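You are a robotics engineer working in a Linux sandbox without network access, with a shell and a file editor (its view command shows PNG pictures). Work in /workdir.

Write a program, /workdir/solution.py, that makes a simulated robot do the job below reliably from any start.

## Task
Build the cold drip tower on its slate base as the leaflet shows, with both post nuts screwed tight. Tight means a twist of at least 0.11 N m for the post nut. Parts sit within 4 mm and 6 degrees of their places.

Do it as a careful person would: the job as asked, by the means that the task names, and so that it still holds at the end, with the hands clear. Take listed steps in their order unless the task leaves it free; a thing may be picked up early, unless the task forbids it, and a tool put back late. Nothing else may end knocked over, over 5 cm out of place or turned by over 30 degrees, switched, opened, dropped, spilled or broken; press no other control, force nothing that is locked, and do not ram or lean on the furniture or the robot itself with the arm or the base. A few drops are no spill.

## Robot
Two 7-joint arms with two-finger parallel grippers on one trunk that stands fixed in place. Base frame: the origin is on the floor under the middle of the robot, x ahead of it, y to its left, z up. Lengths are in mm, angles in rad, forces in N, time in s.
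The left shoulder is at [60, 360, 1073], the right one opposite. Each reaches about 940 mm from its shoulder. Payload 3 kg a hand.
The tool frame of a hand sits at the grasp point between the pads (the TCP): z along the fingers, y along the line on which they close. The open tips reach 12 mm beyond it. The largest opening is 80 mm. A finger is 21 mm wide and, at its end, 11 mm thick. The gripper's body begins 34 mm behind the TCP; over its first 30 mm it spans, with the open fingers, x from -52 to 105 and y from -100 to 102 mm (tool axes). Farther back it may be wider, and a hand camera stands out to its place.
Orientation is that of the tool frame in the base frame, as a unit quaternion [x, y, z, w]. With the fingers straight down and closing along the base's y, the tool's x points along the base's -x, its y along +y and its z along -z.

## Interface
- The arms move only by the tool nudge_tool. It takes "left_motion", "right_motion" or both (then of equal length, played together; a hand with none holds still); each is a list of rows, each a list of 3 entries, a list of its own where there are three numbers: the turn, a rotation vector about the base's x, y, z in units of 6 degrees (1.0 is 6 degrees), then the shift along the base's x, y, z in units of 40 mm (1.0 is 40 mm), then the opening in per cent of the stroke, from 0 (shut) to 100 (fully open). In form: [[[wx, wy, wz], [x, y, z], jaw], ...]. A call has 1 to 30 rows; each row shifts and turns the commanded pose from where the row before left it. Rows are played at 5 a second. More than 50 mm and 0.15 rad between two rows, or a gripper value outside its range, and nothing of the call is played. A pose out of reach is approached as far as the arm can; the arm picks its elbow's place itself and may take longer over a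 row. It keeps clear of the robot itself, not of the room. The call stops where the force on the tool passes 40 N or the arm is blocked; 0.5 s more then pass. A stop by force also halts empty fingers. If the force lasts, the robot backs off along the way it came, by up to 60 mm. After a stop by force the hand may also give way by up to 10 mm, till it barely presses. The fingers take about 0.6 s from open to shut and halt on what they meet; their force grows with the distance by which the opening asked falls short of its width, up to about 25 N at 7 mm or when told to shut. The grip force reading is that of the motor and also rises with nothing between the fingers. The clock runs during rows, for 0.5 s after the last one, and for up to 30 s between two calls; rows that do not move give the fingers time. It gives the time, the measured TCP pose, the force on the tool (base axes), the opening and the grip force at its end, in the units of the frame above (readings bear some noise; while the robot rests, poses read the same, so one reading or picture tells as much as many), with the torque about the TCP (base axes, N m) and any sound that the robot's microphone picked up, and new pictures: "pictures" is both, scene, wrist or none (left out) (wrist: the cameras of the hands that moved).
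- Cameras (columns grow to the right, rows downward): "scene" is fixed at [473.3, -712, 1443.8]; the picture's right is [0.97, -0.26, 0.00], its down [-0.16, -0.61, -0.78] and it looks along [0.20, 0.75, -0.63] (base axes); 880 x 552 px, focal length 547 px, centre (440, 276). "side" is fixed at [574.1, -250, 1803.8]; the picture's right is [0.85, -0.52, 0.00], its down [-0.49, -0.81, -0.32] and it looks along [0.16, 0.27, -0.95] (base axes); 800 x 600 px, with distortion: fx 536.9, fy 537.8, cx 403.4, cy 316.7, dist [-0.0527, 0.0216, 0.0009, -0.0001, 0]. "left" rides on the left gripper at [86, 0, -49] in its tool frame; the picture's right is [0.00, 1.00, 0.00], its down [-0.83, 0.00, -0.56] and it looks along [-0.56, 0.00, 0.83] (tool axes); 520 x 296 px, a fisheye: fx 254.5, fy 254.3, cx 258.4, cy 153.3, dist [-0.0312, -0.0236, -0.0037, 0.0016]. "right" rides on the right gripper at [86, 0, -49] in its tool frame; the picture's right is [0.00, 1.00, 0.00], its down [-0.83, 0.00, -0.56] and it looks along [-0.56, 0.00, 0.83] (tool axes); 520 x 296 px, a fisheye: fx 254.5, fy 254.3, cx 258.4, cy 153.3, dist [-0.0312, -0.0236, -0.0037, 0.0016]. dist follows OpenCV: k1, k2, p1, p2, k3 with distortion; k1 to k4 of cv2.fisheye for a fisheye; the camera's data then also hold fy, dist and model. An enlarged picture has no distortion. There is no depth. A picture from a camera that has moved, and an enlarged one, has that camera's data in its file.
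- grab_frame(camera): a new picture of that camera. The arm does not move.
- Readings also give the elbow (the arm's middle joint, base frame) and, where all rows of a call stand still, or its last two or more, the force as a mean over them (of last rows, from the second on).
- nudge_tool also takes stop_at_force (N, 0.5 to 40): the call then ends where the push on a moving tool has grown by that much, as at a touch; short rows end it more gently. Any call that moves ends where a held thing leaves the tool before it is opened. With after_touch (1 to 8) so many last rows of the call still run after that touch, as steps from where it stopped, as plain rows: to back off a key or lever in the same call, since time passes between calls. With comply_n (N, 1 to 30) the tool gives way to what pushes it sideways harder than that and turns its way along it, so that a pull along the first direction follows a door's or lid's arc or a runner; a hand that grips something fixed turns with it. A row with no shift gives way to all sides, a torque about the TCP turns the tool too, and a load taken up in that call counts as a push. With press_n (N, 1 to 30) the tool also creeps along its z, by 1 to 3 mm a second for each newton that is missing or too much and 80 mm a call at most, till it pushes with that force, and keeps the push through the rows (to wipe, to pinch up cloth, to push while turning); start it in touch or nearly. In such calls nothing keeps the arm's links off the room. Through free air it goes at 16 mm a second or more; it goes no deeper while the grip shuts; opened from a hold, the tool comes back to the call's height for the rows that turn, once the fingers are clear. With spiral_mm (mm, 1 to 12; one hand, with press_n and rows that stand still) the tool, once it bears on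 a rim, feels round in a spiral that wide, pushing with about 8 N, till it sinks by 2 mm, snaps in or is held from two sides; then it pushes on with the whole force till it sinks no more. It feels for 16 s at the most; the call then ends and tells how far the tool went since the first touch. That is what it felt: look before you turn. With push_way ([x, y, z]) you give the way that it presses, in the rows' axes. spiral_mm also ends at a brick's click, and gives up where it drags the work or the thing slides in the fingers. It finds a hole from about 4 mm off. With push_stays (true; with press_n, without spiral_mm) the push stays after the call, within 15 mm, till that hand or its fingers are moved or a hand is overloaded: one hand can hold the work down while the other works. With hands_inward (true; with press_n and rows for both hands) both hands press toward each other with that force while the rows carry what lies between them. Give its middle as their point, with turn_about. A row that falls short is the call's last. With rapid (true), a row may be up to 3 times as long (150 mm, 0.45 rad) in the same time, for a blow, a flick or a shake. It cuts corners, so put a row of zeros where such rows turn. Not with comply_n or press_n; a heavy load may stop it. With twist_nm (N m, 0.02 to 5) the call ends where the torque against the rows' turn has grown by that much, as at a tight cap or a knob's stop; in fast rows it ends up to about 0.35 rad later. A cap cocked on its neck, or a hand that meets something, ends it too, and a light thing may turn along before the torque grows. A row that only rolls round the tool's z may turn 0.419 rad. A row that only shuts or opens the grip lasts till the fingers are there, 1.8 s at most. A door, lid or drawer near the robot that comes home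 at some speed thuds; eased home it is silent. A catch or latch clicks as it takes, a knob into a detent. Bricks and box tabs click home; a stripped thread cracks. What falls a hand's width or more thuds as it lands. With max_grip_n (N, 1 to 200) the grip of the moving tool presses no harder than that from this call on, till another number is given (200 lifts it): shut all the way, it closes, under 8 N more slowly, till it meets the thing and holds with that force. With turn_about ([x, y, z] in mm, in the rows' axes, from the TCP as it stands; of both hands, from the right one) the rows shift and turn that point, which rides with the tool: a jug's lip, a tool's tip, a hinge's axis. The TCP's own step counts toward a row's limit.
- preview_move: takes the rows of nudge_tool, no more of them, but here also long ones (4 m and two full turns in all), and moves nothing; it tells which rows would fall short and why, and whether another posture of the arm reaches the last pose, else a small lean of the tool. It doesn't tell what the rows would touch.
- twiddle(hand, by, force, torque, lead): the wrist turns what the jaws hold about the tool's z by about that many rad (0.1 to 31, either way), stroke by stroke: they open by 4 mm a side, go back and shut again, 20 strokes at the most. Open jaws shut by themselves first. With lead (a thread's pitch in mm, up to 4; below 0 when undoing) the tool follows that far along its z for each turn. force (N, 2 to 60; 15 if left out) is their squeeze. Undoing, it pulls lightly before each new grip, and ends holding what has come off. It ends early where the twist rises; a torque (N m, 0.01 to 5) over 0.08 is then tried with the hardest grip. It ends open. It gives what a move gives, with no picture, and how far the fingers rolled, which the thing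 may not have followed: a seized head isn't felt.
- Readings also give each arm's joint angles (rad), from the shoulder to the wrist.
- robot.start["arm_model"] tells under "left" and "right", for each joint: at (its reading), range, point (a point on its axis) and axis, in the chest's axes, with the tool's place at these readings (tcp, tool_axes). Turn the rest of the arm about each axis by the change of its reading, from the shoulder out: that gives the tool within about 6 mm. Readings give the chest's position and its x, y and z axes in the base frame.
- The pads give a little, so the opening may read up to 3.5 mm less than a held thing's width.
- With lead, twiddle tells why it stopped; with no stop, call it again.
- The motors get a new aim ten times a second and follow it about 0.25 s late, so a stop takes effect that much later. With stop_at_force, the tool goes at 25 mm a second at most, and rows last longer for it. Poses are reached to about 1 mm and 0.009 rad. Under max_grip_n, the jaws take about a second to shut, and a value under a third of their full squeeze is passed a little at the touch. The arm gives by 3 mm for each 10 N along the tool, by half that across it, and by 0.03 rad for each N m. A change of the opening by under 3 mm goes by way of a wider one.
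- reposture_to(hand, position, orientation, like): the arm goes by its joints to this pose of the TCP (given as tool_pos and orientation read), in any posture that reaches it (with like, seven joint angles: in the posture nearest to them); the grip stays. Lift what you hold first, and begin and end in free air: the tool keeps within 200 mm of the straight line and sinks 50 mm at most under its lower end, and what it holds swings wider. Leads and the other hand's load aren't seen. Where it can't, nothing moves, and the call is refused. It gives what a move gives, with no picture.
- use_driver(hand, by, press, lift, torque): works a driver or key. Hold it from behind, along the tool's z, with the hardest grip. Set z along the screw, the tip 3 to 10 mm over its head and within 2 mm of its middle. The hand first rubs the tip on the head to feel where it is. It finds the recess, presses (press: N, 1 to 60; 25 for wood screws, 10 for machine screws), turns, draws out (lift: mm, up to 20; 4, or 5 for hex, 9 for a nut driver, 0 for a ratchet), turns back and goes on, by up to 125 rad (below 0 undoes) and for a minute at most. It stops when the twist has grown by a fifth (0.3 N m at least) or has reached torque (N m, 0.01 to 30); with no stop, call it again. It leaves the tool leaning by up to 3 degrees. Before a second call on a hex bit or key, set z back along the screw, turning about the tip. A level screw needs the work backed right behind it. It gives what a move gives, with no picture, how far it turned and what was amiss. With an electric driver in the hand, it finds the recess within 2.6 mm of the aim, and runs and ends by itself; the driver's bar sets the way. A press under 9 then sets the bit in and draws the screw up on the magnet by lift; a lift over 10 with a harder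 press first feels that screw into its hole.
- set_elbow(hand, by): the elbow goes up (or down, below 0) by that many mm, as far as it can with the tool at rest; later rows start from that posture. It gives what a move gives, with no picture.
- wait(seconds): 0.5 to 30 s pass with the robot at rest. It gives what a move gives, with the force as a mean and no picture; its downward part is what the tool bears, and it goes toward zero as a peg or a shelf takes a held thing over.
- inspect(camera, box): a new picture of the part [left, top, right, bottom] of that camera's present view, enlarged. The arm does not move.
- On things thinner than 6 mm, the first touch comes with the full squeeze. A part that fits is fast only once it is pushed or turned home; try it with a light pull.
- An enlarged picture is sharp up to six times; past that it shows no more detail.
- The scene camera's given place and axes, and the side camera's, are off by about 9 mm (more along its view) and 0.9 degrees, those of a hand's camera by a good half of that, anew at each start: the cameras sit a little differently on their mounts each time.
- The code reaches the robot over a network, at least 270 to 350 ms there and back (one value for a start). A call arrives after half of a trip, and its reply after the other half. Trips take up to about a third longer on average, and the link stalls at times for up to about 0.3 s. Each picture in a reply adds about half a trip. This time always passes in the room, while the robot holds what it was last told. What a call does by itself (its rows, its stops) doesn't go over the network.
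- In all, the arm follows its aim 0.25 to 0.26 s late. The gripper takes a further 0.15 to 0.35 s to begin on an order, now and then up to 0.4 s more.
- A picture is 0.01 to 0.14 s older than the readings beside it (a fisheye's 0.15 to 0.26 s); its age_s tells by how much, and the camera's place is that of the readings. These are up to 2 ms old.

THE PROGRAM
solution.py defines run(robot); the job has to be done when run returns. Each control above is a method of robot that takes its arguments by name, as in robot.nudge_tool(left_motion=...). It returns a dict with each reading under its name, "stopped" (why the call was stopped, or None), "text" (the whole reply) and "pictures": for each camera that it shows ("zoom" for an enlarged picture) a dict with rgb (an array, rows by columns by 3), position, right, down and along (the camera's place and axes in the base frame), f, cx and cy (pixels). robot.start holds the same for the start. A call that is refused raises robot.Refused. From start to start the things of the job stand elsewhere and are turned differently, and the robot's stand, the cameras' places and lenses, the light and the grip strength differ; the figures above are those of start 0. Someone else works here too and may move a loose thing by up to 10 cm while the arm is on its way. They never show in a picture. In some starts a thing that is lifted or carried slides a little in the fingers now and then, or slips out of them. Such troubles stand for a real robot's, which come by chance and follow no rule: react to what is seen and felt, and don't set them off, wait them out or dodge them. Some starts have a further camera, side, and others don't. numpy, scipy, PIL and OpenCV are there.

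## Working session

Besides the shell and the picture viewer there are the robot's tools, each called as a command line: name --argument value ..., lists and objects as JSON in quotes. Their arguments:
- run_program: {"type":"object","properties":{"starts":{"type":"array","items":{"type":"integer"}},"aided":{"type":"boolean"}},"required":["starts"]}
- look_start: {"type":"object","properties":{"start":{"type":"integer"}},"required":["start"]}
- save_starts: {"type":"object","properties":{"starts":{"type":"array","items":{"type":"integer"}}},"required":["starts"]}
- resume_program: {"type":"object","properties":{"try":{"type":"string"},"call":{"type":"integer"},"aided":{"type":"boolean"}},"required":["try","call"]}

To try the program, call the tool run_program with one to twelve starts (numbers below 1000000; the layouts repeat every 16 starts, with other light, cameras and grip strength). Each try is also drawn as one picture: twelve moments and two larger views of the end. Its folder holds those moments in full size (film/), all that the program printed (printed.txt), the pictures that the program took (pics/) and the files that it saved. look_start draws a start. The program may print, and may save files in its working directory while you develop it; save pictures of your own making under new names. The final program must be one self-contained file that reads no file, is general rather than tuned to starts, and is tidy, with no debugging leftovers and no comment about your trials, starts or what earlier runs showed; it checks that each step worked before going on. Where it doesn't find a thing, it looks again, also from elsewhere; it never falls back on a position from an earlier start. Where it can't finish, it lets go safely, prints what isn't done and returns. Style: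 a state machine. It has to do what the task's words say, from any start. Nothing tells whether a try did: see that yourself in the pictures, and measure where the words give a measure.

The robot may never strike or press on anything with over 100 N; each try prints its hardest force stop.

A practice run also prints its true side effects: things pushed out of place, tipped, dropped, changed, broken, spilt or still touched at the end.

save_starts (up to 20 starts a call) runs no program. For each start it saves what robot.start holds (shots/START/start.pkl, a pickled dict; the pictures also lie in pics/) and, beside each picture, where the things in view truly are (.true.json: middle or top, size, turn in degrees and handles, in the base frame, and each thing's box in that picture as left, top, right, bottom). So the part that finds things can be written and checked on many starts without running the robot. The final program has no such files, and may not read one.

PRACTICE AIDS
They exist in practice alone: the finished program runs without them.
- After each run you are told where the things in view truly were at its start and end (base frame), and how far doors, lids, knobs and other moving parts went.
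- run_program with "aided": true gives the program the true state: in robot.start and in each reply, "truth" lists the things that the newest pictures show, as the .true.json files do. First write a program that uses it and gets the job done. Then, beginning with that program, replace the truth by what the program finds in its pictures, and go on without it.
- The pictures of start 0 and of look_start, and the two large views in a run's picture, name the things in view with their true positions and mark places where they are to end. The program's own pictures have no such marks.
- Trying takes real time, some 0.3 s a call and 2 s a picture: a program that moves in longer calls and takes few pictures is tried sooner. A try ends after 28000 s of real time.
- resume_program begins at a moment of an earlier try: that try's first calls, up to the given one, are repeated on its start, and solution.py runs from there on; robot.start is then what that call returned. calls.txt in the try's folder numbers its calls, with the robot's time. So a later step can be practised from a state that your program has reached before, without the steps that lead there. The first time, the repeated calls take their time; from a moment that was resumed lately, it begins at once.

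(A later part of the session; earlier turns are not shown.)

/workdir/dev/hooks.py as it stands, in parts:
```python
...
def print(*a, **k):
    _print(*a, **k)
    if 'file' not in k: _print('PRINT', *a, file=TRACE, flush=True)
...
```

```bash
cd /workdir && cat src/65_scout.py src/70_plan.py
```

```text
# ------------------------------------------------------------------------------------- scouting

STOCK = {"shelf": 2, "pale post": 2, "dark post": 2, "tank": 1, "spreader": 1, "carafe": 1, "lid": 1,
         "needle": 1, "basket": 1, "funnel": 1, "nut": 2, "ring": 2, "glass": 1}
SURE, LIKELY, DOUBTFUL = 0.62, 0.48, 0.25
LOOKING_HEIGHT = 195.0


class Scout:
    """Finds the things of the room with the hand cameras."""

    def __init__(self, arms, room):
        self.arms, self.room = arms, room

    def make_way(self, arm):
        """Sends every other arm to rest."""
        for other in self.arms:
            if other is not arm:
                other.retire()

    def watch(self, points, distance=320.0, unlike=(), subject=None):
        """A picture of some points, by preference from another side than some views; in a list, empty if none."""
        point, choices = points.mean(axis=0), []
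        for arm in (arm for arm in self.arms if not arm.held):
            poses = arm.viewpoints(point, distance, np.arange(-180, 180, 15) * DEG, np.arange(-15, 61, 15) * DEG)
            clear, leeway = arm.clearance(poses)
            poses = poses[(clear > 25) & (leeway > 8) & (spot(poses)[:, 2] > self.room.floor + LOOKING_HEIGHT)]
            if not len(poses):
                continue
            eyes, states = spot(poses @ arm.eye), arm.limb.state(poses)
            costs = norm((states - arm.limb.state(arm.aim)) * STATE_SCALE) / 600 + 0.5 * np.abs(states[:, 5])
            costs += np.clip(-arm.limb.side * (point[1] - self.room.middle[1]) / 80, 0, 3)
            for view in unlike:
                costs += 5 * np.maximum(0.65 - norm(unit(eyes - point) - unit(spot(view.camera) - point)), 0)
            for other in self.room.without(subject):
                costs += sum(other.hides(eyes, corner) for corner in (points + 2 * point)[::len(points) // 6] / 3) / 4
            choices += [(cost, arm, pose) for cost, pose in zip(costs, poses)]
        for _, arm, pose in sorted(choices, key=lambda choice: choice[0])[:6]:
            if arm.route(pose) is not None:
                self.make_way(arm)
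                arm.travel(pose)
                return [arm.look(points)]
        return []

    def watch_twice(self, points, distance=320.0, subject=None):
        first = self.watch(points, distance, subject=subject)
        return first + self.watch(points, distance, first, subject)

    def find_base(self):
        """Looks along the table until a picture shows the base."""
        places = grid(np.arange(540, 820, 5), np.arange(-400, 400, 5))
        for y in (0, -130, 130, -260, 260):
            views = self.watch(box_around(np.array([680.0, y, TABLE_HEIGHT]), [130, 200, 0]), 380)
            poses = resting("base", attitudes("base", True)[0], places, TABLE_HEIGHT)
            scores = sightings(views, "base", poses, 6)
            if scores.max() > 0.72:
                self.room.base = Thing("base", poses[scores.argmax()])
                self.room.things = [self.room.base]
                return
        raise Trouble("the base is not to be seen")

    def calibrate(self):
        """Learns how each hand's camera sits, and the base's exact pose, from all round the base."""
        base = self.room.base
        top = spot(base.pose, base.shape.height)
        views = []
        for arm in self.arms:
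            self.make_way(arm)
            for yaw, tilt, distance, aside in ((0, 0, 330, 170), (0, 0, 330, -110), (-65, 0, 240, 0), (0, -18, 260, 0),
                                               (0, 0, 330, 0), (80, 0, 240, 0), (165, 10, 240, 0), (165, 34, 260, 0)):
                pose = arm.viewpoints(top + [0, arm.limb.side * aside, 0], distance,
                                      [-arm.limb.side * yaw * DEG], [tilt * DEG])
                if arm.clearance(pose)[0] > 20:
                    arm.travel(pose[0])
                    views.append(arm.look(box_around(top, [60, 110, 0])))
        if calibrate(views, base) < 0.8:
            self.room.base, self.room.things = None, []
            for arm in self.arms:
                arm.mount[:] = np.eye(4)
            raise Trouble("the pictures of the base do not agree")

    def missing(self):
        kinds = [thing.kind for thing in self.room.things]
        return [kind for kind, count in STOCK.items() for _ in range(count - kinds.count(kind))]

    def close_views(self, thing):
        points = apply(thing.pose, thing.shape.hull(14))
        return self.watch_twice(points, 270, thing) or self.watch_twice(points, 400, thing)

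    def examine(self, guess, views):
        """A thing near a guess as close views show it, the share of its outline in them, and its credit."""
        if not views:
            return guess, 0.0, 0.0
        swing = 4 / max(guess.shape.radius, guess.shape.height / 1.5)
        thing, share = locate(views, guess, [6, 6, 6, swing, swing, 0], [2, 2, 2, 0.1, 0.1, 0.1],
                              self.room.things, step=2.0)
        return thing, share, credit(views, thing, share)

    def identify(self, guess):
        """A thing on the table from close by, and its credit; it may well lie otherwise than guessed."""
        views = self.close_views(guess)
        found = [self.examine(guess, views)[::2]]
        if views and found[0][1] < SURE:
            places = guess.middle[:2] + grid(steps(9, 3), steps(9, 3))
            found += search(views, guess.kind, self.room, places, self.room.things, False, 8)
        thing, worth = max(found, key=lambda pair: pair[1])
        if lean(thing.pose) > 45 * DEG and guess.kind != "shelf":
            turned, _, other_worth = self.examine(end_for_end(thing), views)
            if other_worth > worth:
                return turned, other_worth
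        return thing, worth

    def find_again(self, guess):
        """A thing about where it should be, though it may be caught aslant in its seat; or None."""
        views = self.close_views(guess)
        thing, share, _ = self.examine(guess, views)
        if views and share < 0.5 and guess.shape.height > 100:
            raised = Thing(guess.kind, shifted(guess.pose, 8 * UP))
            thing, share = locate(views, raised, [0, 0, 10, 0.3, 0.3, 0], [2, 2, 2, 0.1, 0.1, 0],
                                  self.room.without(guess), spot(raised.pose, 10), step=2.5)
        return thing if share > 0.5 else None

    def take_stock(self, views, places, again=False):
        """Adds to the room those missing things that the views show over some places."""
        for upright in (True, False):
            for kind in dict.fromkeys(self.missing()):
                if not upright and (kind == "ring" or kind not in TINTS and len(places) > 8000):
                    continue
                count = self.missing().count(kind) + (2 if kind in TINTS else 5)
                doubted = []
                for guess, worth in search(views, kind, self.room, places, self.room.things, upright, count):
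                    if worth > DOUBTFUL and kind in self.missing() and not overlaps(guess, self.room.things + doubted):
                        thing = guess
                        if not upright or worth < SURE and kind != "ring":
                            thing, worth = self.identify(guess)
                        if worth > (0.3 if kind == "ring" else LIKELY - 0.06 * again):
                            self.room.add(thing, with_stand=not again)
                        else:
                            doubted.append(guess)

    def survey(self, again=False):
        """Looks over the whole mat."""
        views = []
        for y in (330, 200, 65, -330, -200, -65):
            for x in (-105, 105):
                patch = box_around(np.append(self.room.middle + [x, y], self.room.floor + 40), [135, 140, 40])
                views += self.watch(patch, 330, views[-2:-1] if again else ())
        self.take_stock(views, self.room.places(4), again)

    def look_round(self, point, reach):
        """Looks for the missing things near a point."""
        patch = box_around(np.append(point[:2], self.room.floor + 40), [reach + 30, reach + 30, 40])
        places = self.room.places(4)
        self.take_stock(self.watch_twice(patch, 340), places[norm(places - point[:2]) < reach], again=True)


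# ---------------------------------------------------------------------------------------- plans

@dataclass(frozen=True)
class Step:
    """One part of the leaflet: where its foot goes on the base, and how deep it enters its seat.

    supports are the earlier steps that form the seat; none means the base.
    """
    kind: str
    along: float
    height: float
    entry: float
    supports: tuple = ()


LEAFLET = [
    Step("carafe", 0, 30, 6), Step("dark post", POST_X, 6, 24), Step("dark post", -POST_X, 6, 24),
    Step("funnel", 0, 101, 7, (0,)),
    Step("shelf", 0, 148, 24, (1, 2)),
    Step("glass", 0, 138, 20, (4,)), Step("pale post", POST_X, 158, 14, (1,)), Step("pale post", -POST_X, 158, 14, (2,)),
    Step("basket", 0, 170, 38, (5,)),
    Step("spreader", 0, 211, 7, (8,)),
    Step("shelf", 0, 276, 24, (6, 7)), Step("nut", POST_X, 293.5, 6.5, (6,)), Step("nut", -POST_X, 293.5, 6.5, (7,)),
    Step("tank", 0, 266, 20, (10,)),
    Step("lid", 0, 349, 7, (13,)), Step("needle", 0, 281, 86, (14,)),
]
UPPER_SHELF = LEAFLET[10]
NUT_TRAVEL, NUT_DROP = 7.5, 2.0

# For each kind: how low the finger tips reach on it, its width there, and how far it is lifted.
HOLDS = {
    "carafe": (54, 58, 35), "dark post": (124, 22, 45), "funnel": (8.5, 58, 35), "shelf": (1.8, 56, 35),
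    "glass": (46, 50, 45), "pale post": (100, 22, 35), "basket": (39.5, 52, 35), "spreader": (12.1, 14, 35),
    "nut": (4, 27, 35), "tank": (66, 58, 45), "lid": (8.5, 58, 35), "needle": (89, 17.6, 62),
}
LOWER_HOLDS = {"dark post": [40, 80], "pale post": [40, 80], "carafe": [40], "tank": [35], "glass": [18]}
STAND_OFF = 60.0
HOVER = 26.0
AWKWARD = 17.0


@dataclass
class Job:
    """A thing to be taken by an arm at a tool pose and put at a target; step is None off the tower."""
    thing: Thing
    target: np.ndarray
    step: Step
    arm: Arm
    pick: np.ndarray
    cost: float
    origin: np.ndarray = None
    tries: int = 0

    @property
    def entry(self):
        return entry(self.thing.kind, self.step)

    @property
    def drop(self):
        """How far above its seat the thing is let go: a nut finds its thread best when it is free."""
        return NUT_DROP if self.step and self.step.kind == "nut" else 0.0


def entry(kind, step):
    """How deep a kind enters its seat on the tower, or else its stand."""
    return step.entry if step else HOLDS[kind][2] - HOVER


def drawn_back(pose, by=STAND_OFF):
    return shifted(pose, -by * pose[..., :3, 2])


def opening_for(kind):
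    return min(FULL_OPENING, HOLDS[kind][1] + 20)


def spins(kind):
    """The turns about its own axis that leave a kind the same."""
    angles = np.arange(0, 360, 180 if kind == "shelf" else 8) * DEG
    return frame(np.zeros(3), turn(np.outer(angles, UP)))


def grips(kind, lying):
    """Tool poses in a kind's own frame from which to take it, and what speaks against each."""
    tilts = [0, -6, 6, -12, 12, -22, 22, -32, 32, -42, 42, -52, 52, 62, -75, 75, -90, 90]
    tilts += [-105, 105, -120, 120, -135, 135] if lying else []
    shorts = [0, 5, 22, 42, 54] if kind == "shelf" else [0, 4.5, 8, 10]
    lowers = LOWER_HOLDS.get(kind, []) if lying or "post" in kind else []
    choices = grid(np.array(tilts) * DEG, shorts, [0] + lowers)
    tilt, short, lower = choices[(choices[:, 2] == 0) | (np.abs(choices[:, 0]) > 40 * DEG)].T
    height = HOLDS[kind][0] - lower + 12 * np.cos(tilt) + 10.5 * np.abs(np.sin(tilt))
    zero = np.zeros(len(tilt))
    holds = tool_poses(np.column_stack([short * np.where(tilt < 0, -1, 1), zero, height, zero, zero, tilt]))
    against = 7 * tilt ** 2 + 1.5 * (tilt != 0) + lower / 10
    if kind == "shelf":
        face_in_view = tilt > -15 * DEG
        return holds[face_in_view], (against + short / 12 + 4 * (short > 50))[face_in_view]
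    return holds, against + short / 2.5 + (2.5 * short / HOLDS[kind][1]) ** 3


def stance_costs(arm, thing, holds, things, rise, margin=2.5):
    """For each of some holds and each spin: the tool's pose at a thing, and its cost or infinity."""
    room, opening = arm.room, opening_for(thing.kind)
    poses = (thing.pose @ spins(thing.kind) @ holds[:, None]).reshape(-1, 4, 4)
    least, alive = np.full((3, len(poses)), np.inf), np.arange(len(poses))
    for up, back in ((0, 0), (1, 0), (0, 1), (0.5, 0), (0, 0.33), (0, 0.66)):
        moved = shifted(poses[alive], up * rise * UP - back * STAND_OFF * poses[alive, :3, 2])
        least[:, alive] = np.minimum(least[:, alive], room.margins(arm.limb, moved, opening, things))
        able = least[:2, alive].min(axis=0) > margin
        if not up:
            balls = hand_balls(opening)
            able &= (thing.distance(apply(moved, balls[:, :3])) - balls[:, 3]).min(axis=1) > 2 * margin - 3
        alive = alive[able]
        if not len(alive):
            break
    costs = np.full(len(poses), np.inf)
    if len(alive):
        fine, rough, leeway = least[:, alive]
        costs[alive] = 24 / fine + 56 / rough + 50 / (leeway + 6) - 1
        costs[alive] += 0.25 * np.abs(arm.limb.state(poses[alive])[:, 3] + arm.limb.side * 0.8)
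    for pose in arm.shunned:
        costs += 12 * np.exp(-np.sum(((poses - pose) * [2, 2, 2, 0.03]) ** 2, axis=(1, 2)))
    return poses.reshape(len(holds), -1, 4, 4), costs.reshape(len(holds), -1)


def plan(arms, thing, target, step, things, limit=1000):
    """The best way to take a thing and put it at a target, if one costs less than a limit."""
    holds, against = grips(thing.kind, lean(thing.pose) > 45 * DEG)
    things = [other for other in things if other is not thing]
    best = None
    for some in np.array_split(np.argsort(against), -(-len(against) // 6)):
        for arm in arms:
            if limit < against[some].min() + 4:
                return best
            picks, costs = stance_costs(arm, thing, holds[some], things, HOLDS[thing.kind][2])
            total = against[some] + costs.min(axis=1)
            able = total < limit
            if able.any():
                there, rise = Thing(thing.kind, target), HOVER + entry(thing.kind, step)
                total[able] += stance_costs(arm, there, holds[some][able], things, rise)[1].min(axis=1)
            k = total.argmin()
            if total[k] < limit:
                best, limit = Job(thing, target, step, arm, picks[k, costs[k].argmin()], total[k]), total[k]
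    return best


def nominal(base, step):
    """The pose that the leaflet gives a part."""
    return base.pose @ frame([step.along, 0, step.height])


def screwed_down(base, step):
    return shifted(nominal(base, step), -NUT_TRAVEL * UP)


def matches(thing, pose):
    """Whether a thing is at a pose, but for a spin that leaves it the same."""
    off = thing.middle - Thing(thing.kind, pose).middle
    swing = norm(thing.pose[:3, 2] - pose[:3, 2])
    if thing.kind == "shelf":
        swing = max(swing, norm(np.cross(thing.pose[:3, 0], pose[:3, 0])))
    doubt = thing.shape.height / 80
    return norm(off[:2]) < 4 + doubt and abs(off[2]) < 2.8 + doubt and swing < 5 * DEG


def threaded(thing, base, step):
    """Whether a thing is a nut on the thread of its post, which it would lift if it were pulled."""
    return thing.kind == "nut" and norm(spot(thing.pose) - spot(nominal(base, step), -NUT_TRAVEL / 2)) < 7


def screwing(arms, nut, step, things):
    """The job of taking a nut from straight above to screw it down, for the arm on its side; or None."""
    base = arms[0].room.base
    down = screwed_down(base, step)
    down[:2, 3] = spot(nut.pose)[:2]
    arm = max(arms, key=lambda arm: arm.limb.side * (spot(down) - spot(base.pose))[1])
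    hold = tool_poses(np.array([[0, 0, 19.0, 0, 0, 0]]))
    picks, costs = stance_costs(arm, Thing("nut", down), hold, [other for other in things if other is not nut], 0)
    return Job(nut, down, step, arm, picks[0, costs.argmin()], costs.min()) if np.isfinite(costs.min()) else None


def bracing(arm, shelf, things):
    """The tool pose at which an arm holds the upper shelf by one end, clear of the other hand; or None."""
    tilts = np.array([-35, -45, -55, -65, 55, 65, 75]) * DEG
    holds = tool_poses(np.array([[POST_X * np.sign(tilt), 0, 6, 0, 0, tilt] for tilt in tilts]))
    others = [other for other in things if other is not shelf] + [arm.other.sweep]
    poses, costs = stance_costs(arm, shelf, holds, others, 0)
    costs += 3 * tilts[:, None] ** 2
    return poses.reshape(-1, 4, 4)[costs.argmin()] if np.isfinite(costs.min()) else None


def seat(base, step, supports, near):
    """The pose of a part on its supports as they stand, spun about its axis as near a pose as it goes.

    It errs toward the leaflet's place, so that the play of the parts does not add up.
    """
    pose = nominal(base, step)
    if supports:
        mouths = np.array([spot(other.pose, spot(pose, step.entry)[2] - spot(other.pose)[2]) for other in supports])
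        pose[:2, 3] += 0.75 * (mouths.mean(axis=0) - spot(pose))[:2]
        skew = (mouths[0] - mouths[-1]) @ pose[:3, 1] / (2 * POST_X)
        pose[:3, :3] = turn(0.5 * skew * UP) @ pose[:3, :3]
    spin = wrap(heading(near) - heading(pose))
    return pose @ frame(rotation=turn((np.round(spin / np.pi) * np.pi if step.kind == "shelf" else spin) * UP))


def room_by(room, seated, step, thing):
    """The things that will be in the room when it is a step's turn and the thing is taken for it."""
    if step is next(step for step in LEAFLET if step not in seated):
        return room.things
    index = LEAFLET.index(step)
    built = [Thing(other.kind, nominal(room.base, other)) for other in LEAFLET[:index] if other not in seated]
    used = {other.kind for other in built}
    return built + [other for other in room.things
                    if other.kind not in used or other is thing or other in seated.values()]


def free_places(room, thing, count=8):
    """Poses in which a thing can rest clear of all else: upright, or, if it lies, lying some other way."""
    others = room.without(thing) + [Thing(step.kind, nominal(room.base, step)) for step in LEAFLET]
    upright, poses = room.base.pose[:3, :3], []
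    rotations = [upright]
    if thing.kind in ("dark post", "needle", "glass", "tank"):
        poses = [frame(spot(stand.pose), upright) for stand in room.things if stand.kind == STANDS[thing.kind]]
        poses, rotations = [pose for pose in poses if not overlaps(Thing(thing.kind, pose), others)], []
    lying = list(turn(np.outer(np.arange(0, 360, 60) * DEG, UP)) @ thing.pose[:3, :3])
    places, balls = room.places(20, border=-50), thing.shape.balls
    points = np.column_stack([places, np.full(len(places), room.floor + 5)])
    space = np.min([other.distance(points) for other in others], axis=0) - thing.shape.radius * (thing.kind != "shelf")
    worth = np.minimum(space, 75) - 0.25 * np.abs(places[:, 0] - spot(room.base.pose)[0] + 20)
    worth -= 0.08 * norm(places - thing.middle[:2]) + 1000 * (space < 25)
    for k in range(count):
        place = places[worth.argmax()]
        worth[norm(places - place) < 60] = -np.inf
        for rotation in rotations + lying * (k < 3 and bool(lean(thing.pose) > 30 * DEG)):
            pose = resting(thing.kind, rotation, place, room.floor)
            if room.gaps(apply(pose, balls[:, :3]), balls[:, 3], others).min() > 15:
                poses.append(pose)
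    return poses


def shift_aside(arms, room, seated, thing, step, places, limit):
    """A job that puts a thing in one of some places, if that and its step from there cost less than a limit."""
    others, best = [other for other in room_by(room, seated, step, thing) if other is not thing], None
    for pose in places:
        later = plan(arms, Thing(thing.kind, pose), nominal(room.base, step), step, others, limit - 4)
        job = later and plan(arms, thing, pose, None, room.things, limit - later.cost)
        if job:
            best, limit = job, job.cost + later.cost - 3
    return best


def next_job(arms, room, seated, vetted):
    """The next step of the leaflet; but first a part is moved that would be hard to get at its turn."""
    todo = [step for step in LEAFLET if step not in seated]
    first = None
    for kind in dict.fromkeys(step.kind for step in todo):
        things = [thing for thing in room.things if thing.kind == kind and thing not in seated.values()]
        turns = [step for step in todo if step.kind == kind]
        if kind != todo[0].kind and all(thing in vetted for thing in things):
            continue
        jobs = {(thing, step): plan(arms, thing, nominal(room.base, step), step, room_by(room, seated, step, thing))
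                for thing in things for step in turns}
        costs = {pair: job.cost if job else 1000 for pair, job in jobs.items()}
        pairs = min((list(zip(order, turns)) for order in itertools.permutations(things)),
                    key=lambda pairs: sum(costs[pair] for pair in pairs))
        for thing, step in pairs:
            if costs[thing, step] > AWKWARD and (thing not in vetted or step is todo[0]):
                job = shift_aside(arms, room, seated, thing, step, free_places(room, thing), costs[thing, step] - 2)
                if job:
                    return job
            vetted.append(thing)
            if step is todo[0]:
                first = jobs[thing, step]
    return first


def clear_way(arms, room, seated, step):
    """A job that takes away a loose thing which keeps the hand from the part for a step; or None."""
    loose = [thing for thing in room.things if thing.kind in HOLDS and thing not in seated.values()]
    for thing in (thing for thing in loose if thing.kind == step.kind):
        for other in sorted(loose, key=lambda other: norm(other.middle - thing.middle))[1:5]:
            if plan(arms, thing, nominal(room.base, step), step, room.without(other)):
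                later = next(later for later in LEAFLET if later.kind == other.kind and later not in seated)
                places = [pose for pose in free_places(room, other, 16) if norm(spot(pose) - thing.middle) > 180]
                job = shift_aside(arms, room, seated, other, later, places, 1000)
                if job:
                    return job
    return None
```

```bash
cd /workdir; sed -n 1,60p src/50_room.py
```

```text
# ----------------------------------------------------------------------------- room and routes

TABLE_HEIGHT = 748.0
MAT_MIDDLE, MAT_HALF, MAT_THICKNESS = np.array([71.0, 0]), np.array([210.0, 380]), 8.0
AMPLE = 40.0
TRAVEL_GAP = 22.0
FINGER_BALLS = 12
STATE_SCALE = np.array([1, 1, 1, 200, 200, 200.0])


def tool_poses(states):
    """Poses of a hand from its states: x, y, z, yaw, roll and tilt (camera upward is above 0)."""
    rotation = Rotation.from_euler("ZXY", states[..., 3:].reshape(-1, 3)).as_matrix() @ DOWNWARD
    return frame(states[..., :3], rotation.reshape(states.shape[:-1] + (3, 3)))


def stride(a, b):
    """The length of the way between two states, a turn counted by how far the hand's edges go."""
    return max(norm(b[:3] - a[:3]), 270 * norm(b[3:] - a[3:]))


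def hand_balls(gap):
    """Spheres (x, y, z, radius) that fill a hand in its tool frame; the fingers come first."""
    fingers = [[x, s * (gap / 2 + out), z, r] for xs, out, z, r in
               (((-4, 4), 6, 5.5, 6.5), ((-4, 4), 6.5, -4, 6.5), ((0,), 10, -15, 10.5), ((0,), 13, -28, 13))
               for x in xs for s in (-1, 1)]
    body = [grid([0], steps(53, 13.25), [-83.4], [49.5]), grid([0], [-84, -70, 70, 84], [-57], [20.5]),
            grid([0], [-72, 72], [-84, -100], [31]), grid([-41], [-7, 7], [-59, -77], [13])]
    camera = [[90, 0, -70, 24], [65, 0, -83, 13]]
    wrist = [grid([0], steps(44, 22), [-130], [50]), grid([0], [-68, 68], [-140], [34]),
             grid([0], [0], [-165, -200, -242], [50])]
    return np.vstack([fingers, *body, camera, *wrist])


class Limb:
    """The build of one arm: what it reaches, and where its links then are."""

    UPPER, FORE, WRIST, HAND, DROP = 326.6, 392.8, 88.0, 207.0, 12.1 * DEG
    ROLL_MIDDLE, ROLL_RANGE = -0.785, 2.86
    LINK_RADII = [70] * 9 + [78]

    def __init__(self, shoulder):
        self.shoulder = shoulder
        self.side = np.sign(shoulder[1])

    def state(self, poses):
        """The states of tool poses, with the yaw counted the way that the wrist can wind."""
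        many = poses.reshape(-1, 4, 4)
        angles, out = Rotation.from_matrix(many[:, :3, :3] @ DOWNWARD).as_euler("ZXY"), spot(many) - self.shoulder
        about = np.arctan2(out[:, 1], out[:, 0]) + self.side * (self.ROLL_MIDDLE + self.posture(many)[2])
        angles[:, 0] = about + wrap(angles[:, 0] - about)
        return np.column_stack([spot(many), angles]).reshape(poses.shape[:-2] + (6,))

    def posture(self, poses):
        """For each tool pose: the joints' leeway (about mm), spheres along the forearm, and the wrist's roll."""
        axis, hub = poses[:, :3, 2], spot(poses, -self.HAND)
        back = unit(across(self.shoulder + 300 * UP - hub, axis))
        for _ in range(5):
```

```bash
cd /workdir && grep -n -A42 '^brace' runs/028_start108/trace.txt | cut -c1-250 | head -100; ls runs/028_start108; grep -n "" runs/028_start108/calls.txt | sed -n 455,475p | cut -c1-200
```

```text
368:brace nut #347 t=876.1 cpu=136
369-    #349 nudge_tool {'stop_at_force': 5} p=[665.3, -14.7, 1028.2] F=[0.6, 0.2, 0.1] M=[-0.04, -0.01, 0.0] gap=79.7 
370-screw nut #350 t=889.0 cpu=136 short=7.42 tool=[-45.9  -0.1   0.3]
371-    #351 nudge_tool {'stop_at_force': 20} p=[665.0, 133.8, 1052.0] F=[0.7, 0.4, -0.4] M=[-0.01, 0.0, -0.03] gap=37.9 
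372-    #354 nudge_tool {'press_n': 7.0, 'twist_nm': 0.16} p=[665.4, 134.5, 1050.9] F=[0.0, 0.9, 7.2] M=[-0.01, -0.02, 0.02] gap=25.9 
373-    #355 nudge_tool {'stop_at_force': 20} p=[665.3, 133.4, 1052.1] F=[0.0, 0.6, 0.0] M=[-0.03, 0.0, -0.01] gap=37.8 
374-    #358 nudge_tool {'press_n': 7.0, 'twist_nm': 0.16} p=[663.8, 133.5, 1050.7] F=[1.3, -1.2, 6.8] M=[-0.05, 0.07, 0.04] gap=25.8 
375-    #359 nudge_tool {'stop_at_force': 20} p=[663.6, 133.4, 1053.7] F=[0.1, 0.3, 0.2] M=[0.01, 0.02, 0.04] gap=37.4 
376-    #362 nudge_tool {'press_n': 7.0, 'twist_nm': 0.16} p=[664.6, 133.7, 1050.7] F=[-0.5, -1.3, 6.2] M=[-0.01, 0.01, -0.01] gap=25.1 
377-    #363 nudge_tool {'stop_at_force': 20} p=[664.1, 132.5, 1053.1] F=[-0.3, 0.2, -0.4] M=[-0.02, 0.02, -0.01] gap=38.3 
378-    #366 nudge_tool {'press_n': 7.0, 'twist_nm': 0.16} p=[663.4, 133.9, 1051.7] F=[1.1, -1.2, 7.1] M=[-0.08, 0.02, 0.02] gap=25.8 
379-    #367 nudge_tool {'stop_at_force': 20} p=[664.9, 135.8, 1052.0] F=[-0.3, -0.4, 0.1] M=[0.01, 0.01, 0.0] gap=37.5 
380-    #370 nudge_tool {'press_n': 7.0, 'twist_nm': 0.16} p=[665.2, 134.7, 1050.9] F=[-0.3, 0.9, 5.9] M=[-0.03, 0.1, -0.04] gap=25.3 
381-    #371 nudge_tool {'stop_at_force': 20} p=[666.0, 133.2, 1051.2] F=[0.5, -0.2, -0.1] M=[0.0, -0.01, 0.0] gap=38.3 
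382-    #374 nudge_tool {'press_n': 7.0, 'twist_nm': 0.16} p=[666.2, 134.1, 1051.7] F=[-0.6, 0.3, 5.2] M=[-0.02, 0.09, -0.02] gap=25.6 
383-    #375 nudge_tool {'stop_at_force': 20} p=[664.0, 134.7, 1051.1] F=[-0.6, 0.3, 0.1] M=[0.0, 0.02, 0.02] gap=38.4 
384-    #378 nudge_tool {'press_n': 7.0, 'twist_nm': 0.16} p=[664.1, 134.1, 1051.0] F=[0.5, 0.6, 6.6] M=[0.06, -0.14, 0.0] gap=24.9 
385-    #379 nudge_tool {'stop_at_force': 20} p=[664.1, 134.0, 1051.7] F=[-0.3, -0.2, 0.6] M=[-0.03, -0.01, -0.02] gap=37.5 
386-    #382 nudge_tool {'press_n': 7.0, 'twist_nm': 0.16} p=[664.4, 133.4, 1051.3] F=[-0.3, 0.6, 0.2] M=[-0.06, 0.0, -0.03] gap=25.6 stopped in row 14 (left hand): TORQUE
387-tighten nut #382 t=975.3 cpu=136
388-    #383 nudge_tool {'stop_at_force': 20} p=[664.5, 133.4, 1052.7] F=[-0.1, -0.3, 0.0] M=[-0.02, 0.0, -0.01] gap=37.8 
389-    #386 nudge_tool {'press_n': 7.0, 'twist_nm': 0.3} p=[665.9, 132.3, 1052.7] F=[-1.3, 0.3, 0.9] M=[-0.03, 0.04, -0.21] gap=24.9 stopped in row 8 (left hand): TORQUE
390-release nut #386 t=985.4 cpu=137 short=7.42 tool=[-60.4   0.2  -0.1]
391-    #388 nudge_tool {'stop_at_force': 8} p=[666.2, 132.4, 1049.3] F=[0.3, 0.4, -0.7] M=[-0.04, -0.04, -0.04] gap=35.0 
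392-    #389 nudge_tool {'stop_at_force': 8} p=[666.3, 132.7, 1049.8] F=[0.6, -0.3, -0.2] M=[0.01, 0.02, 0.02] gap=35.0 
393-    #392 nudge_tool {'stop_at_force': 15} p=[665.1, -63.7, 1062.2] F=[-0.2, 0.2, 0.0] M=[-0.05, 0.02, 0.03] gap=79.7 
394-verify nut #394 t=1004.4 cpu=137
395-    v115 nut share=0.80 credit=0.71 d=[ 0.5 -1.  -0.4] at=[ 665.8  133.3 1033.8] lean=[-0.1  0. ]
396-    v115 nut share=0.78 credit=0.69 d=[ 0.3 -0.7  0. ] at=[ 665.6  133.5 1034.1] lean=[0. 0.]
397-choose nut #395 t=1004.4 cpu=137
398-approach nut #395 t=1004.4 cpu=137 right cost=9 step=12 from=[ 897.8 -291.6  758. ] tilt=-22
399-    v116 nut share=0.79 credit=0.72 d=[0.5 0.1 0.2] at=[ 898.3 -291.5  748.3] lean=[0.1 0. ]
400-    #400 nudge_tool {'stop_at_force': 6} p=[895.2, -293.2, 770.2] F=[0.7, 0.6, 0.4] M=[0.03, 0.02, 0.0] gap=46.7 
401-grasp nut #400 t=1022.3 cpu=138
402-    v117 nut share=0.58 credit=0.36 d=[-0.5 -0.3  0.3] at=[ 897.8 -291.8  748.6] lean=[0.1 0. ]
403-    v117 nut share=0.60 credit=0.37 d=[-0.6 -0.3  0.3] at=[ 897.6 -291.8  748.6] lean=[ 0.2 -0. ]
404-    #402 nudge_tool {'stop_at_force': 6} p=[899.1, -292.2, 767.7] F=[-0.3, 1.1, -0.8] M=[-0.01, 0.0, -0.03] gap=46.7 
405-lift nut #403 t=1027.3 cpu=139
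406-    #404 nudge_tool {'stop_at_force': 15} p=[897.8, -291.8, 802.1] F=[0.3, -0.4, 0.1] M=[0.01, -0.03, 0.0] gap=25.7 
407-    v118 nut share=0.72 credit=0.56 d=[ 0.2 -0.2 -0.2] at=[ 896.9 -291.6  783.5] lean=[ 0.1 -0.1]
408-draw_in nut #405 t=1029.6 cpu=140
409-carry nut #406 t=1032.5 cpu=140
410-align nut #408 t=1041.0 cpu=140
--
430:brace nut #423 t=1068.3 cpu=142
431-    #425 nudge_tool {'stop_at_force': 5} p=[664.4, 131.9, 1029.0] F=[0.1, 0.1, -0.5] M=[0.03, 0.01, 0.0] gap=80.0 
432-screw nut #426 t=1081.9 cpu=143 short=7.53 tool=[41.9 -0.4  0.6]
433-    #427 nudge_tool {'stop_at_force': 20} p=[665.5, -14.9, 1052.6] F=[-0.1, 0.7, -0.4] M=[0.01, -0.01, -0.01] gap=37.3 
434-    #430 nudge_tool {'press_n': 7.0, 'twist_nm': 0.16} p=[665.8, -14.4, 1052.6] F=[-1.2, 0.7, 6.0] M=[-0.06, 0.08, 0.01] gap=26.0 
435-    #431 nudge_tool {'stop_at_force': 20} p=[665.7, -14.7, 1052.8] F=[0.8, -0.6, -1.0] M=[0.02, -0.02, -0.02] gap=37.8 
436-    #434 nudge_tool {'press_n': 7.0, 'twist_nm': 0.16} p=[666.4, -14.4, 1051.9] F=[-2.0, 0.1, 6.2] M=[-0.04, 0.03, -0.04] gap=24.9 
437-    #435 nudge_tool {'stop_at_force': 20} p=[665.7, -14.6, 1052.1] F=[-0.5, 0.1, 0.2] M=[-0.02, -0.02, -0.03] gap=37.8 
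438-    #436 nudge_tool {} p=[666.8, -15.9, 1051.9] F=[-0.4, -0.8, -0.5] M=[0.03, -0.02, -0.03] gap=37.8 Q [0.059, 0.559, 0.602, 1.429, -0.321, 1.25, -3.185] ypr=[-137.9    0.     0.1]
439-    #438 nudge_tool {'press_n': 7.0, 'twist_nm': 0.16} p=[666.5, -15.0, 1051.1] F=[-2.2, 1.4, 6.7] M=[-0.07, 0.16, -0.03] gap=26.0 
440-    #439 nudge_tool {'stop_at_force': 20} p=[665.6, -14.8, 1052.6] F=[-0.3, -0.3, -0.3] M=[0.0, 0.01, -0.01] gap=37.9 
441-    #440 nudge_tool {} p=[665.5, -15.8, 1052.1] F=[0.1, 0.1, -0.2] M=[-0.05, 0.02, 0.01] gap=37.9 Q [0.042, 0.567, 0.63, 1.424, -0.34, 1.267, -3.194] ypr=[-136.8   -0.    -0.4]
442-    #441 nudge_tool {} p=[665.2, -15.8, 1052.1] F=[-0.3, 0.7, -0.3] M=[0.03, 0.01, -0.01] gap=25.1 Q [0.044, 0.567, 0.628, 1.424, -0.337, 1.267, -3.187] ypr=[-137.3   -0.2   -0.4]
443-    #442 nudge_tool {'press_n': 7.0, 'twist_nm': 0.16} p=[665.4, -15.3, 1050.9] F=[-0.6, 1.2, 7.5] M=[0.08, -0.05, 0.02] gap=24.9 
444-    #443 nudge_tool {'stop_at_force': 20} p=[665.7, -15.5, 1052.3] F=[0.0, 0.3, 0.4] M=[-0.02, 0.0, 0.01] gap=37.7 
445-    #444 nudge_tool {} p=[665.5, -16.0, 1052.5] F=[0.1, 0.1, 0.5] M=[-0.01, -0.01, 0.01] gap=37.7 Q [0.028, 0.572, 0.649, 1.426, -0.351, 1.265, -3.192] ypr=[-136.6    0.    -0.3]
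446-    #445 nudge_tool {} p=[665.6, -15.9, 1052.6] F=[-0.3, 0.5, 0.9] M=[0.02, -0.01, 0.0] gap=25.4 Q [0.03, 0.572, 0.648, 1.424, -0.349, 1.265, -3.185] ypr=[-137.1    0.    -0.3]
447-    #446 nudge_tool {'press_n': 7.0, 'twist_nm': 0.16} p=[666.2, -16.1, 1051.7] F=[-0.3, 0.0, 7.2] M=[0.05, 0.01, 0.01] gap=25.4 
448-    #447 nudge_tool {'stop_at_force': 20} p=[665.5, -14.8, 1052.8] F=[0.2, 0.5, 0.6] M=[0.0, -0.02, 0.02] gap=37.5 
449-    #448 nudge_tool {} p=[666.0, -15.9, 1052.2] F=[0.1, -1.3, 0.7] M=[0.01, 0.0, 0.03] gap=37.5 Q [0.017, 0.576, 0.661, 1.424, -0.356, 1.265, -3.192] ypr=[-136.5   -0.2   -0.2]
450-    #449 nudge_tool {} p=[665.7, -15.5, 1052.5] F=[-0.3, 1.2, 0.2] M=[-0.02, 0.02, -0.02] gap=25.5 Q [0.019, 0.576, 0.66, 1.424, -0.354, 1.265, -3.185] ypr=[-136.8   -0.2   -0.2]
451-    #450 nudge_tool {'press_n': 7.0, 'twist_nm': 0.16} p=[666.4, -15.0, 1051.3] F=[-0.7, -0.9, 9.1] M=[0.0, 0.05, -0.04] gap=25.5 
452-    #451 nudge_tool {'stop_at_force': 20} p=[664.3, -15.1, 1052.5] F=[-1.0, -0.2, -0.6] M=[0.02, -0.01, 0.02] gap=37.4 
453-    #452 nudge_tool {} p=[665.8, -15.3, 1052.5] F=[-0.8, 0.8, -0.9] M=[-0.02, -0.02, -0.04] gap=37.4 Q [0.012, 0.574, 0.668, 1.433, -0.36, 1.258, -3.187] ypr=[-136.6   -0.1    0. ]
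454-    #453 nudge_tool {} p=[665.9, -15.0, 1052.2] F=[0.9, -0.2, 0.2] M=[0.04, 0.02, 0.0] gap=24.3 Q [0.014, 0.574, 0.667, 1.431, -0.358, 1.257, -3.18] ypr=[-136.9   -0.1    0.3]
455-    #454 nudge_tool {'press_n': 7.0, 'twist_nm': 0.16} p=[666.0, -14.6, 1051.0] F=[-0.5, 1.7, 7.8] M=[0.01, 0.04, -0.03] gap=24.3 
456-    #455 nudge_tool {'stop_at_force': 20} p=[665.5, -16.0, 1051.7] F=[0.8, -0.4, -0.2] M=[0.01, 0.0, 0.01] gap=38.3 
457-    #456 nudge_tool {} p=[665.0, -15.7, 1051.4] F=[0.4, 0.7, -0.8] M=[0.0, -0.02, -0.02] gap=38.3 Q [0.014, 0.579, 0.668, 1.426, -0.361, 1.267, -3.182] ypr=[-136.9   -0.2   -0.3]
458-    #457 nudge_tool {} p=[665.0, -15.5, 1051.7] F=[0.2, 2.1, -0.2] M=[-0.02, 0.0, 0.01] gap=26.0 Q [0.014, 0.578, 0.668, 1.428, -0.36, 1.265, -3.176] ypr=[-137.2   -0.2   -0.2]
459-    #458 nudge_tool {'press_n': 7.0, 'twist_nm': 0.16} p=[665.5, -14.4, 1051.2] F=[0.2, 0.1, 0.1] M=[0.01, 0.03, -0.08] gap=26.0 stopped in row 14 (right hand): TORQUE
460-tighten nut #458 t=1168.5 cpu=143
461-    #459 nudge_tool {'stop_at_force': 20} p=[665.7, -14.4, 1052.1] F=[0.0, -0.4, 0.2] M=[-0.02, 0.04, -0.05] gap=37.8 
462-    #462 nudge_tool {'press_n': 7.0, 'twist_nm': 0.3} p=[665.6, -15.4, 1051.7] F=[-0.4, -0.3, 0.3] M=[0.01, 0.03, 0.0] gap=25.7 stopped in row 8 (right hand): TORQUE
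463-release nut #462 t=1178.6 cpu=143 short=7.53 tool=[89.8  0.  -0.2]
464-    #464 nudge_tool {'stop_at_force': 8} p=[666.5, -14.9, 1048.2] F=[0.8, -0.7, 0.2] M=[0.0, -0.01, 0.01] gap=34.8 
465-    #465 nudge_tool {'stop_at_force': 8} p=[666.6, -15.1, 1048.3] F=[-0.2, 0.3, -0.1] M=[0.0, 0.02, 0.03] gap=34.8 
466-    #468 nudge_tool {'stop_at_force': 15} p=[665.2, 186.8, 1053.9] F=[0.4, -0.1, -1.6] M=[-0.01, -0.04, 0.01] gap=79.7 
467-verify nut #470 t=1197.2 cpu=143
468-    v123 nut share=0.83 credit=0.78 d=[ 0.5  0.5 -0.3] at=[ 665.8  -13.3 1033.8] lean=[0.3 0.1]
469-    v123 nut share=0.78 credit=0.73 d=[0.6 0.3 0. ] at=[ 665.9  -13.5 1034.1] lean=[0. 0.]
470-choose nut #471 t=1197.2 cpu=144
471-approach tank #471 t=1197.2 cpu=144 left cost=5 step=13 from=[561.6  86.2 793.1] tilt=-0
472-    v124 tank share=0.86 credit=0.81 d=[ 0.5 -0.   0.2] at=[562.1  86.1 748.3] lean=[0. 0.]
calls.txt
film
film.png
log.pkl
pics
printed.txt
snap.pkl
solution.py
trace.txt
455:455 1159.4 s nudge_tool
456:456 1162.9 s nudge_tool
457:457 1164.4 s nudge_tool
458:458 1168.5 s nudge_tool
459:459 1170.2 s nudge_tool
460:460 1172.5 s nudge_tool
461:461 1174.0 s nudge_tool
462:462 1178.6 s nudge_tool
463:463 1180.1 s nudge_tool
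464:464 1181.5 s nudge_tool
465:465 1183.6 s nudge_tool
466:466 1184.8 s nudge_tool
467:467 1186.2 s nudge_tool
468:468 1189.5 s nudge_tool
469:469 1194.8 s nudge_tool
470:470 1197.2 s nudge_tool
471:471 1197.6 s inspect
472:472 1203.9 s nudge_tool
473:473 1210.7 s nudge_tool
474:474 1211.0 s inspect
475:475 1213.0 s nudge_tool
```

```bash
cd /workdir && for s in 64 65 66 72 73 77; do echo "== $s"; grep -A1 -E '^(screw|tighten|verify) nut' runs/027_start$s/trace.txt | grep -v '^--' | paste - - | sed -E 's/ t=[0-9.]+ cpu=[0-9]+//; s/short.*\]\s+TRUTH/TRUTH/' | python3 -c "
import sys,ast,re
for l in sys.stdin:
    a,b=l.split('TRUTH'); T=ast.literal_eval(b.strip())
    print(a.split()[0], [(n,c[1],c[2],y) for n,c,y,t in T if 'nut' in n or ('post' in n and c[2]>950) or ('shelf' in n and c[2]>1000)])
"; cat runs/027_start$s/printed.txt | tail -3 | cut -c1-200; done; ls runs/027_start64
```

```text
== 64
verify [('le post', 84, 977, -90), ('r shelf', 10, 1029, -89), ('ost nut', 84, 1051, -158)]
screw [('le post', 84, 977, -90), ('r shelf', 10, 1029, -90), ('ost nut', 84, 1051, -158)]
tighten [('le post', 84, 977, -148), ('r shelf', 11, 1029, -90), ('ost nut', 84, 1044, 100)]
verify [('le post', 83, 977, -149), ('r shelf', 11, 1029, -90), ('ost nut', 84, 1044, 40)]
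verify [('le post', -64, 977, -90), ('r shelf', 11, 1029, -90), ('ost nut', -64, 1051, 125)]
screw [('le post', -64, 977, -90), ('r shelf', 11, 1029, -90), ('ost nut', -64, 1051, 125)]
tighten [('le post', -64, 977, -120), ('r shelf', 11, 1029, -89), ('ost nut', -64, 1044, 49)]
verify [('le post', -64, 977, -121), ('r shelf', 11, 1029, -90), ('ost nut', -64, 1044, -8)]
the tower is built
== 65
verify [('le post', 135, 977, -90), ('r shelf', 60, 1029, -90), ('ost nut', 135, 1051, 30)]
screw [('le post', 135, 977, -90), ('r shelf', 60, 1029, -90), ('ost nut', 135, 1051, 30)]
tighten [('le post', 135, 977, -144), ('r shelf', 60, 1029, -90), ('ost nut', 135, 1044, -71)]
verify [('le post', 134, 977, -145), ('r shelf', 60, 1029, -90), ('ost nut', 134, 1044, -123)]
verify [('le post', -13, 977, -90), ('r shelf', 60, 1029, -90), ('ost nut', -13, 1051, 179)]
screw [('le post', -14, 977, -90), ('r shelf', 59, 1029, -90), ('ost nut', -14, 1051, 180)]
tighten [('le post', -14, 977, -129), ('r shelf', 59, 1029, -89), ('ost nut', -13, 1044, 91)]
verify [('le post', -13, 977, -130), ('r shelf', 59, 1029, -90), ('ost nut', -13, 1044, 36)]
grasp: the nut is not where it was
the tower is built
== 66
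verify [('le post', 34, 977, -90), ('r shelf', -39, 1029, -90), ('ost nut', 34, 1051, 50)]
screw [('le post', 34, 977, -90), ('r shelf', -39, 1029, -90), ('ost nut', 34, 1051, 50)]
tighten [('le post', 35, 977, -159), ('r shelf', -39, 1029, -90), ('ost nut', 36, 1044, -66)]
verify [('le post', 35, 977, -159), ('r shelf', -40, 1029, -90), ('ost nut', 35, 1044, -123)]
verify [('r shelf', -40, 1029, -90), ('le post', -113, 977, -82), ('ost nut', -113, 1051, 74)]
screw [('r shelf', -40, 1029, -90), ('le post', -113, 977, -82), ('ost nut', -113, 1051, 74)]
tighten [('r shelf', -40, 1029, -91), ('le post', -114, 977, -124), ('ost nut', -114, 1044, -15)]
verify [('r shelf', -40, 1029, -91), ('le post', -113, 977, -125), ('ost nut', -113, 1044, -73)]
the tower is built
== 72
verify [('le post', -66, 977, -90), ('r shelf', -140, 1029, -89), ('ost nut', -66, 1051, 54)]
screw [('le post', -65, 977, -90), ('r shelf', -140, 1029, -89), ('ost nut', -65, 1051, 54)]
tighten [('le post', -66, 977, -139), ('r shelf', -140, 1029, -89), ('ost nut', -66, 1044, -42)]
verify [('le post', -66, 977, -141), ('r shelf', -140, 1029, -90), ('ost nut', -66, 1044, -101)]
verify [('r shelf', -140, 1029, -90), ('le post', -214, 977, -91), ('ost nut', -214, 1051, -35)]
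screw [('r shelf', -140, 1029, -90), ('le post', -214, 977, -91), ('ost nut', -214, 1051, -35)]
tighten [('r shelf', -140, 1029, -90), ('le post', -214, 977, -127), ('ost nut', -214, 1044, -117)]
verify [('r shelf', -139, 1029, -90), ('le post', -214, 977, -128), ('ost nut', -214, 1044, -170)]
the tower is built
== 73
verify [('le post', 34, 977, -90), ('r shelf', -41, 1029, -90), ('ost nut', 34, 1051, 164)]
screw [('le post', 34, 977, -90), ('r shelf', -41, 1029, -90), ('ost nut', 34, 1051, 164)]
tighten [('le post', 33, 977, -133), ('r shelf', -40, 1029, -90), ('ost nut', 33, 1044, 74)]
verify [('le post', 33, 977, -134), ('r shelf', -40, 1029, -90), ('ost nut', 33, 1044, 20)]
verify [('r shelf', -40, 1029, -90), ('le post', -115, 977, -90), ('ost nut', -115, 1051, -114)]
screw [('r shelf', -40, 1029, -90), ('le post', -114, 977, -90), ('ost nut', -114, 1051, -114)]
tighten [('r shelf', -40, 1029, -91), ('le post', -115, 977, -121), ('ost nut', -115, 1044, 168)]
verify [('r shelf', -40, 1029, -91), ('le post', -115, 977, -122), ('ost nut', -115, 1044, 112)]
the tower is built
== 77
verify [('ost nut', 220, 758, -96)]
verify [('le post', 34, 977, -90), ('r shelf', -40, 1029, -90), ('ost nut', 34, 1051, -96)]
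screw [('le post', 34, 977, -90), ('r shelf', -40, 1029, -90), ('ost nut', 34, 1051, -96)]
tighten [('le post', 34, 977, -140), ('r shelf', -40, 1029, -90), ('ost nut', 35, 1044, 169)]
verify [('le post', 34, 977, -141), ('r shelf', -41, 1029, -90), ('ost nut', 34, 1044, 113)]
verify [('r shelf', -41, 1029, -90), ('le post', -113, 977, -82), ('ost nut', -114, 1051, 40)]
screw [('r shelf', -41, 1029, -90), ('le post', -113, 977, -82), ('ost nut', -114, 1051, 40)]
tighten [('r shelf', -41, 1029, -90), ('le post', -114, 977, -117), ('ost nut', -114, 1044, -42)]
verify [('r shelf', -40, 1029, -90), ('le post', -113, 977, -118), ('ost nut', -113, 1044, -97)]
grasp: the hand met something at the lid
the tower is built
calls.txt
film
film.png
log.pkl
pics
printed.txt
snap.pkl
solution.py
trace.txt
```

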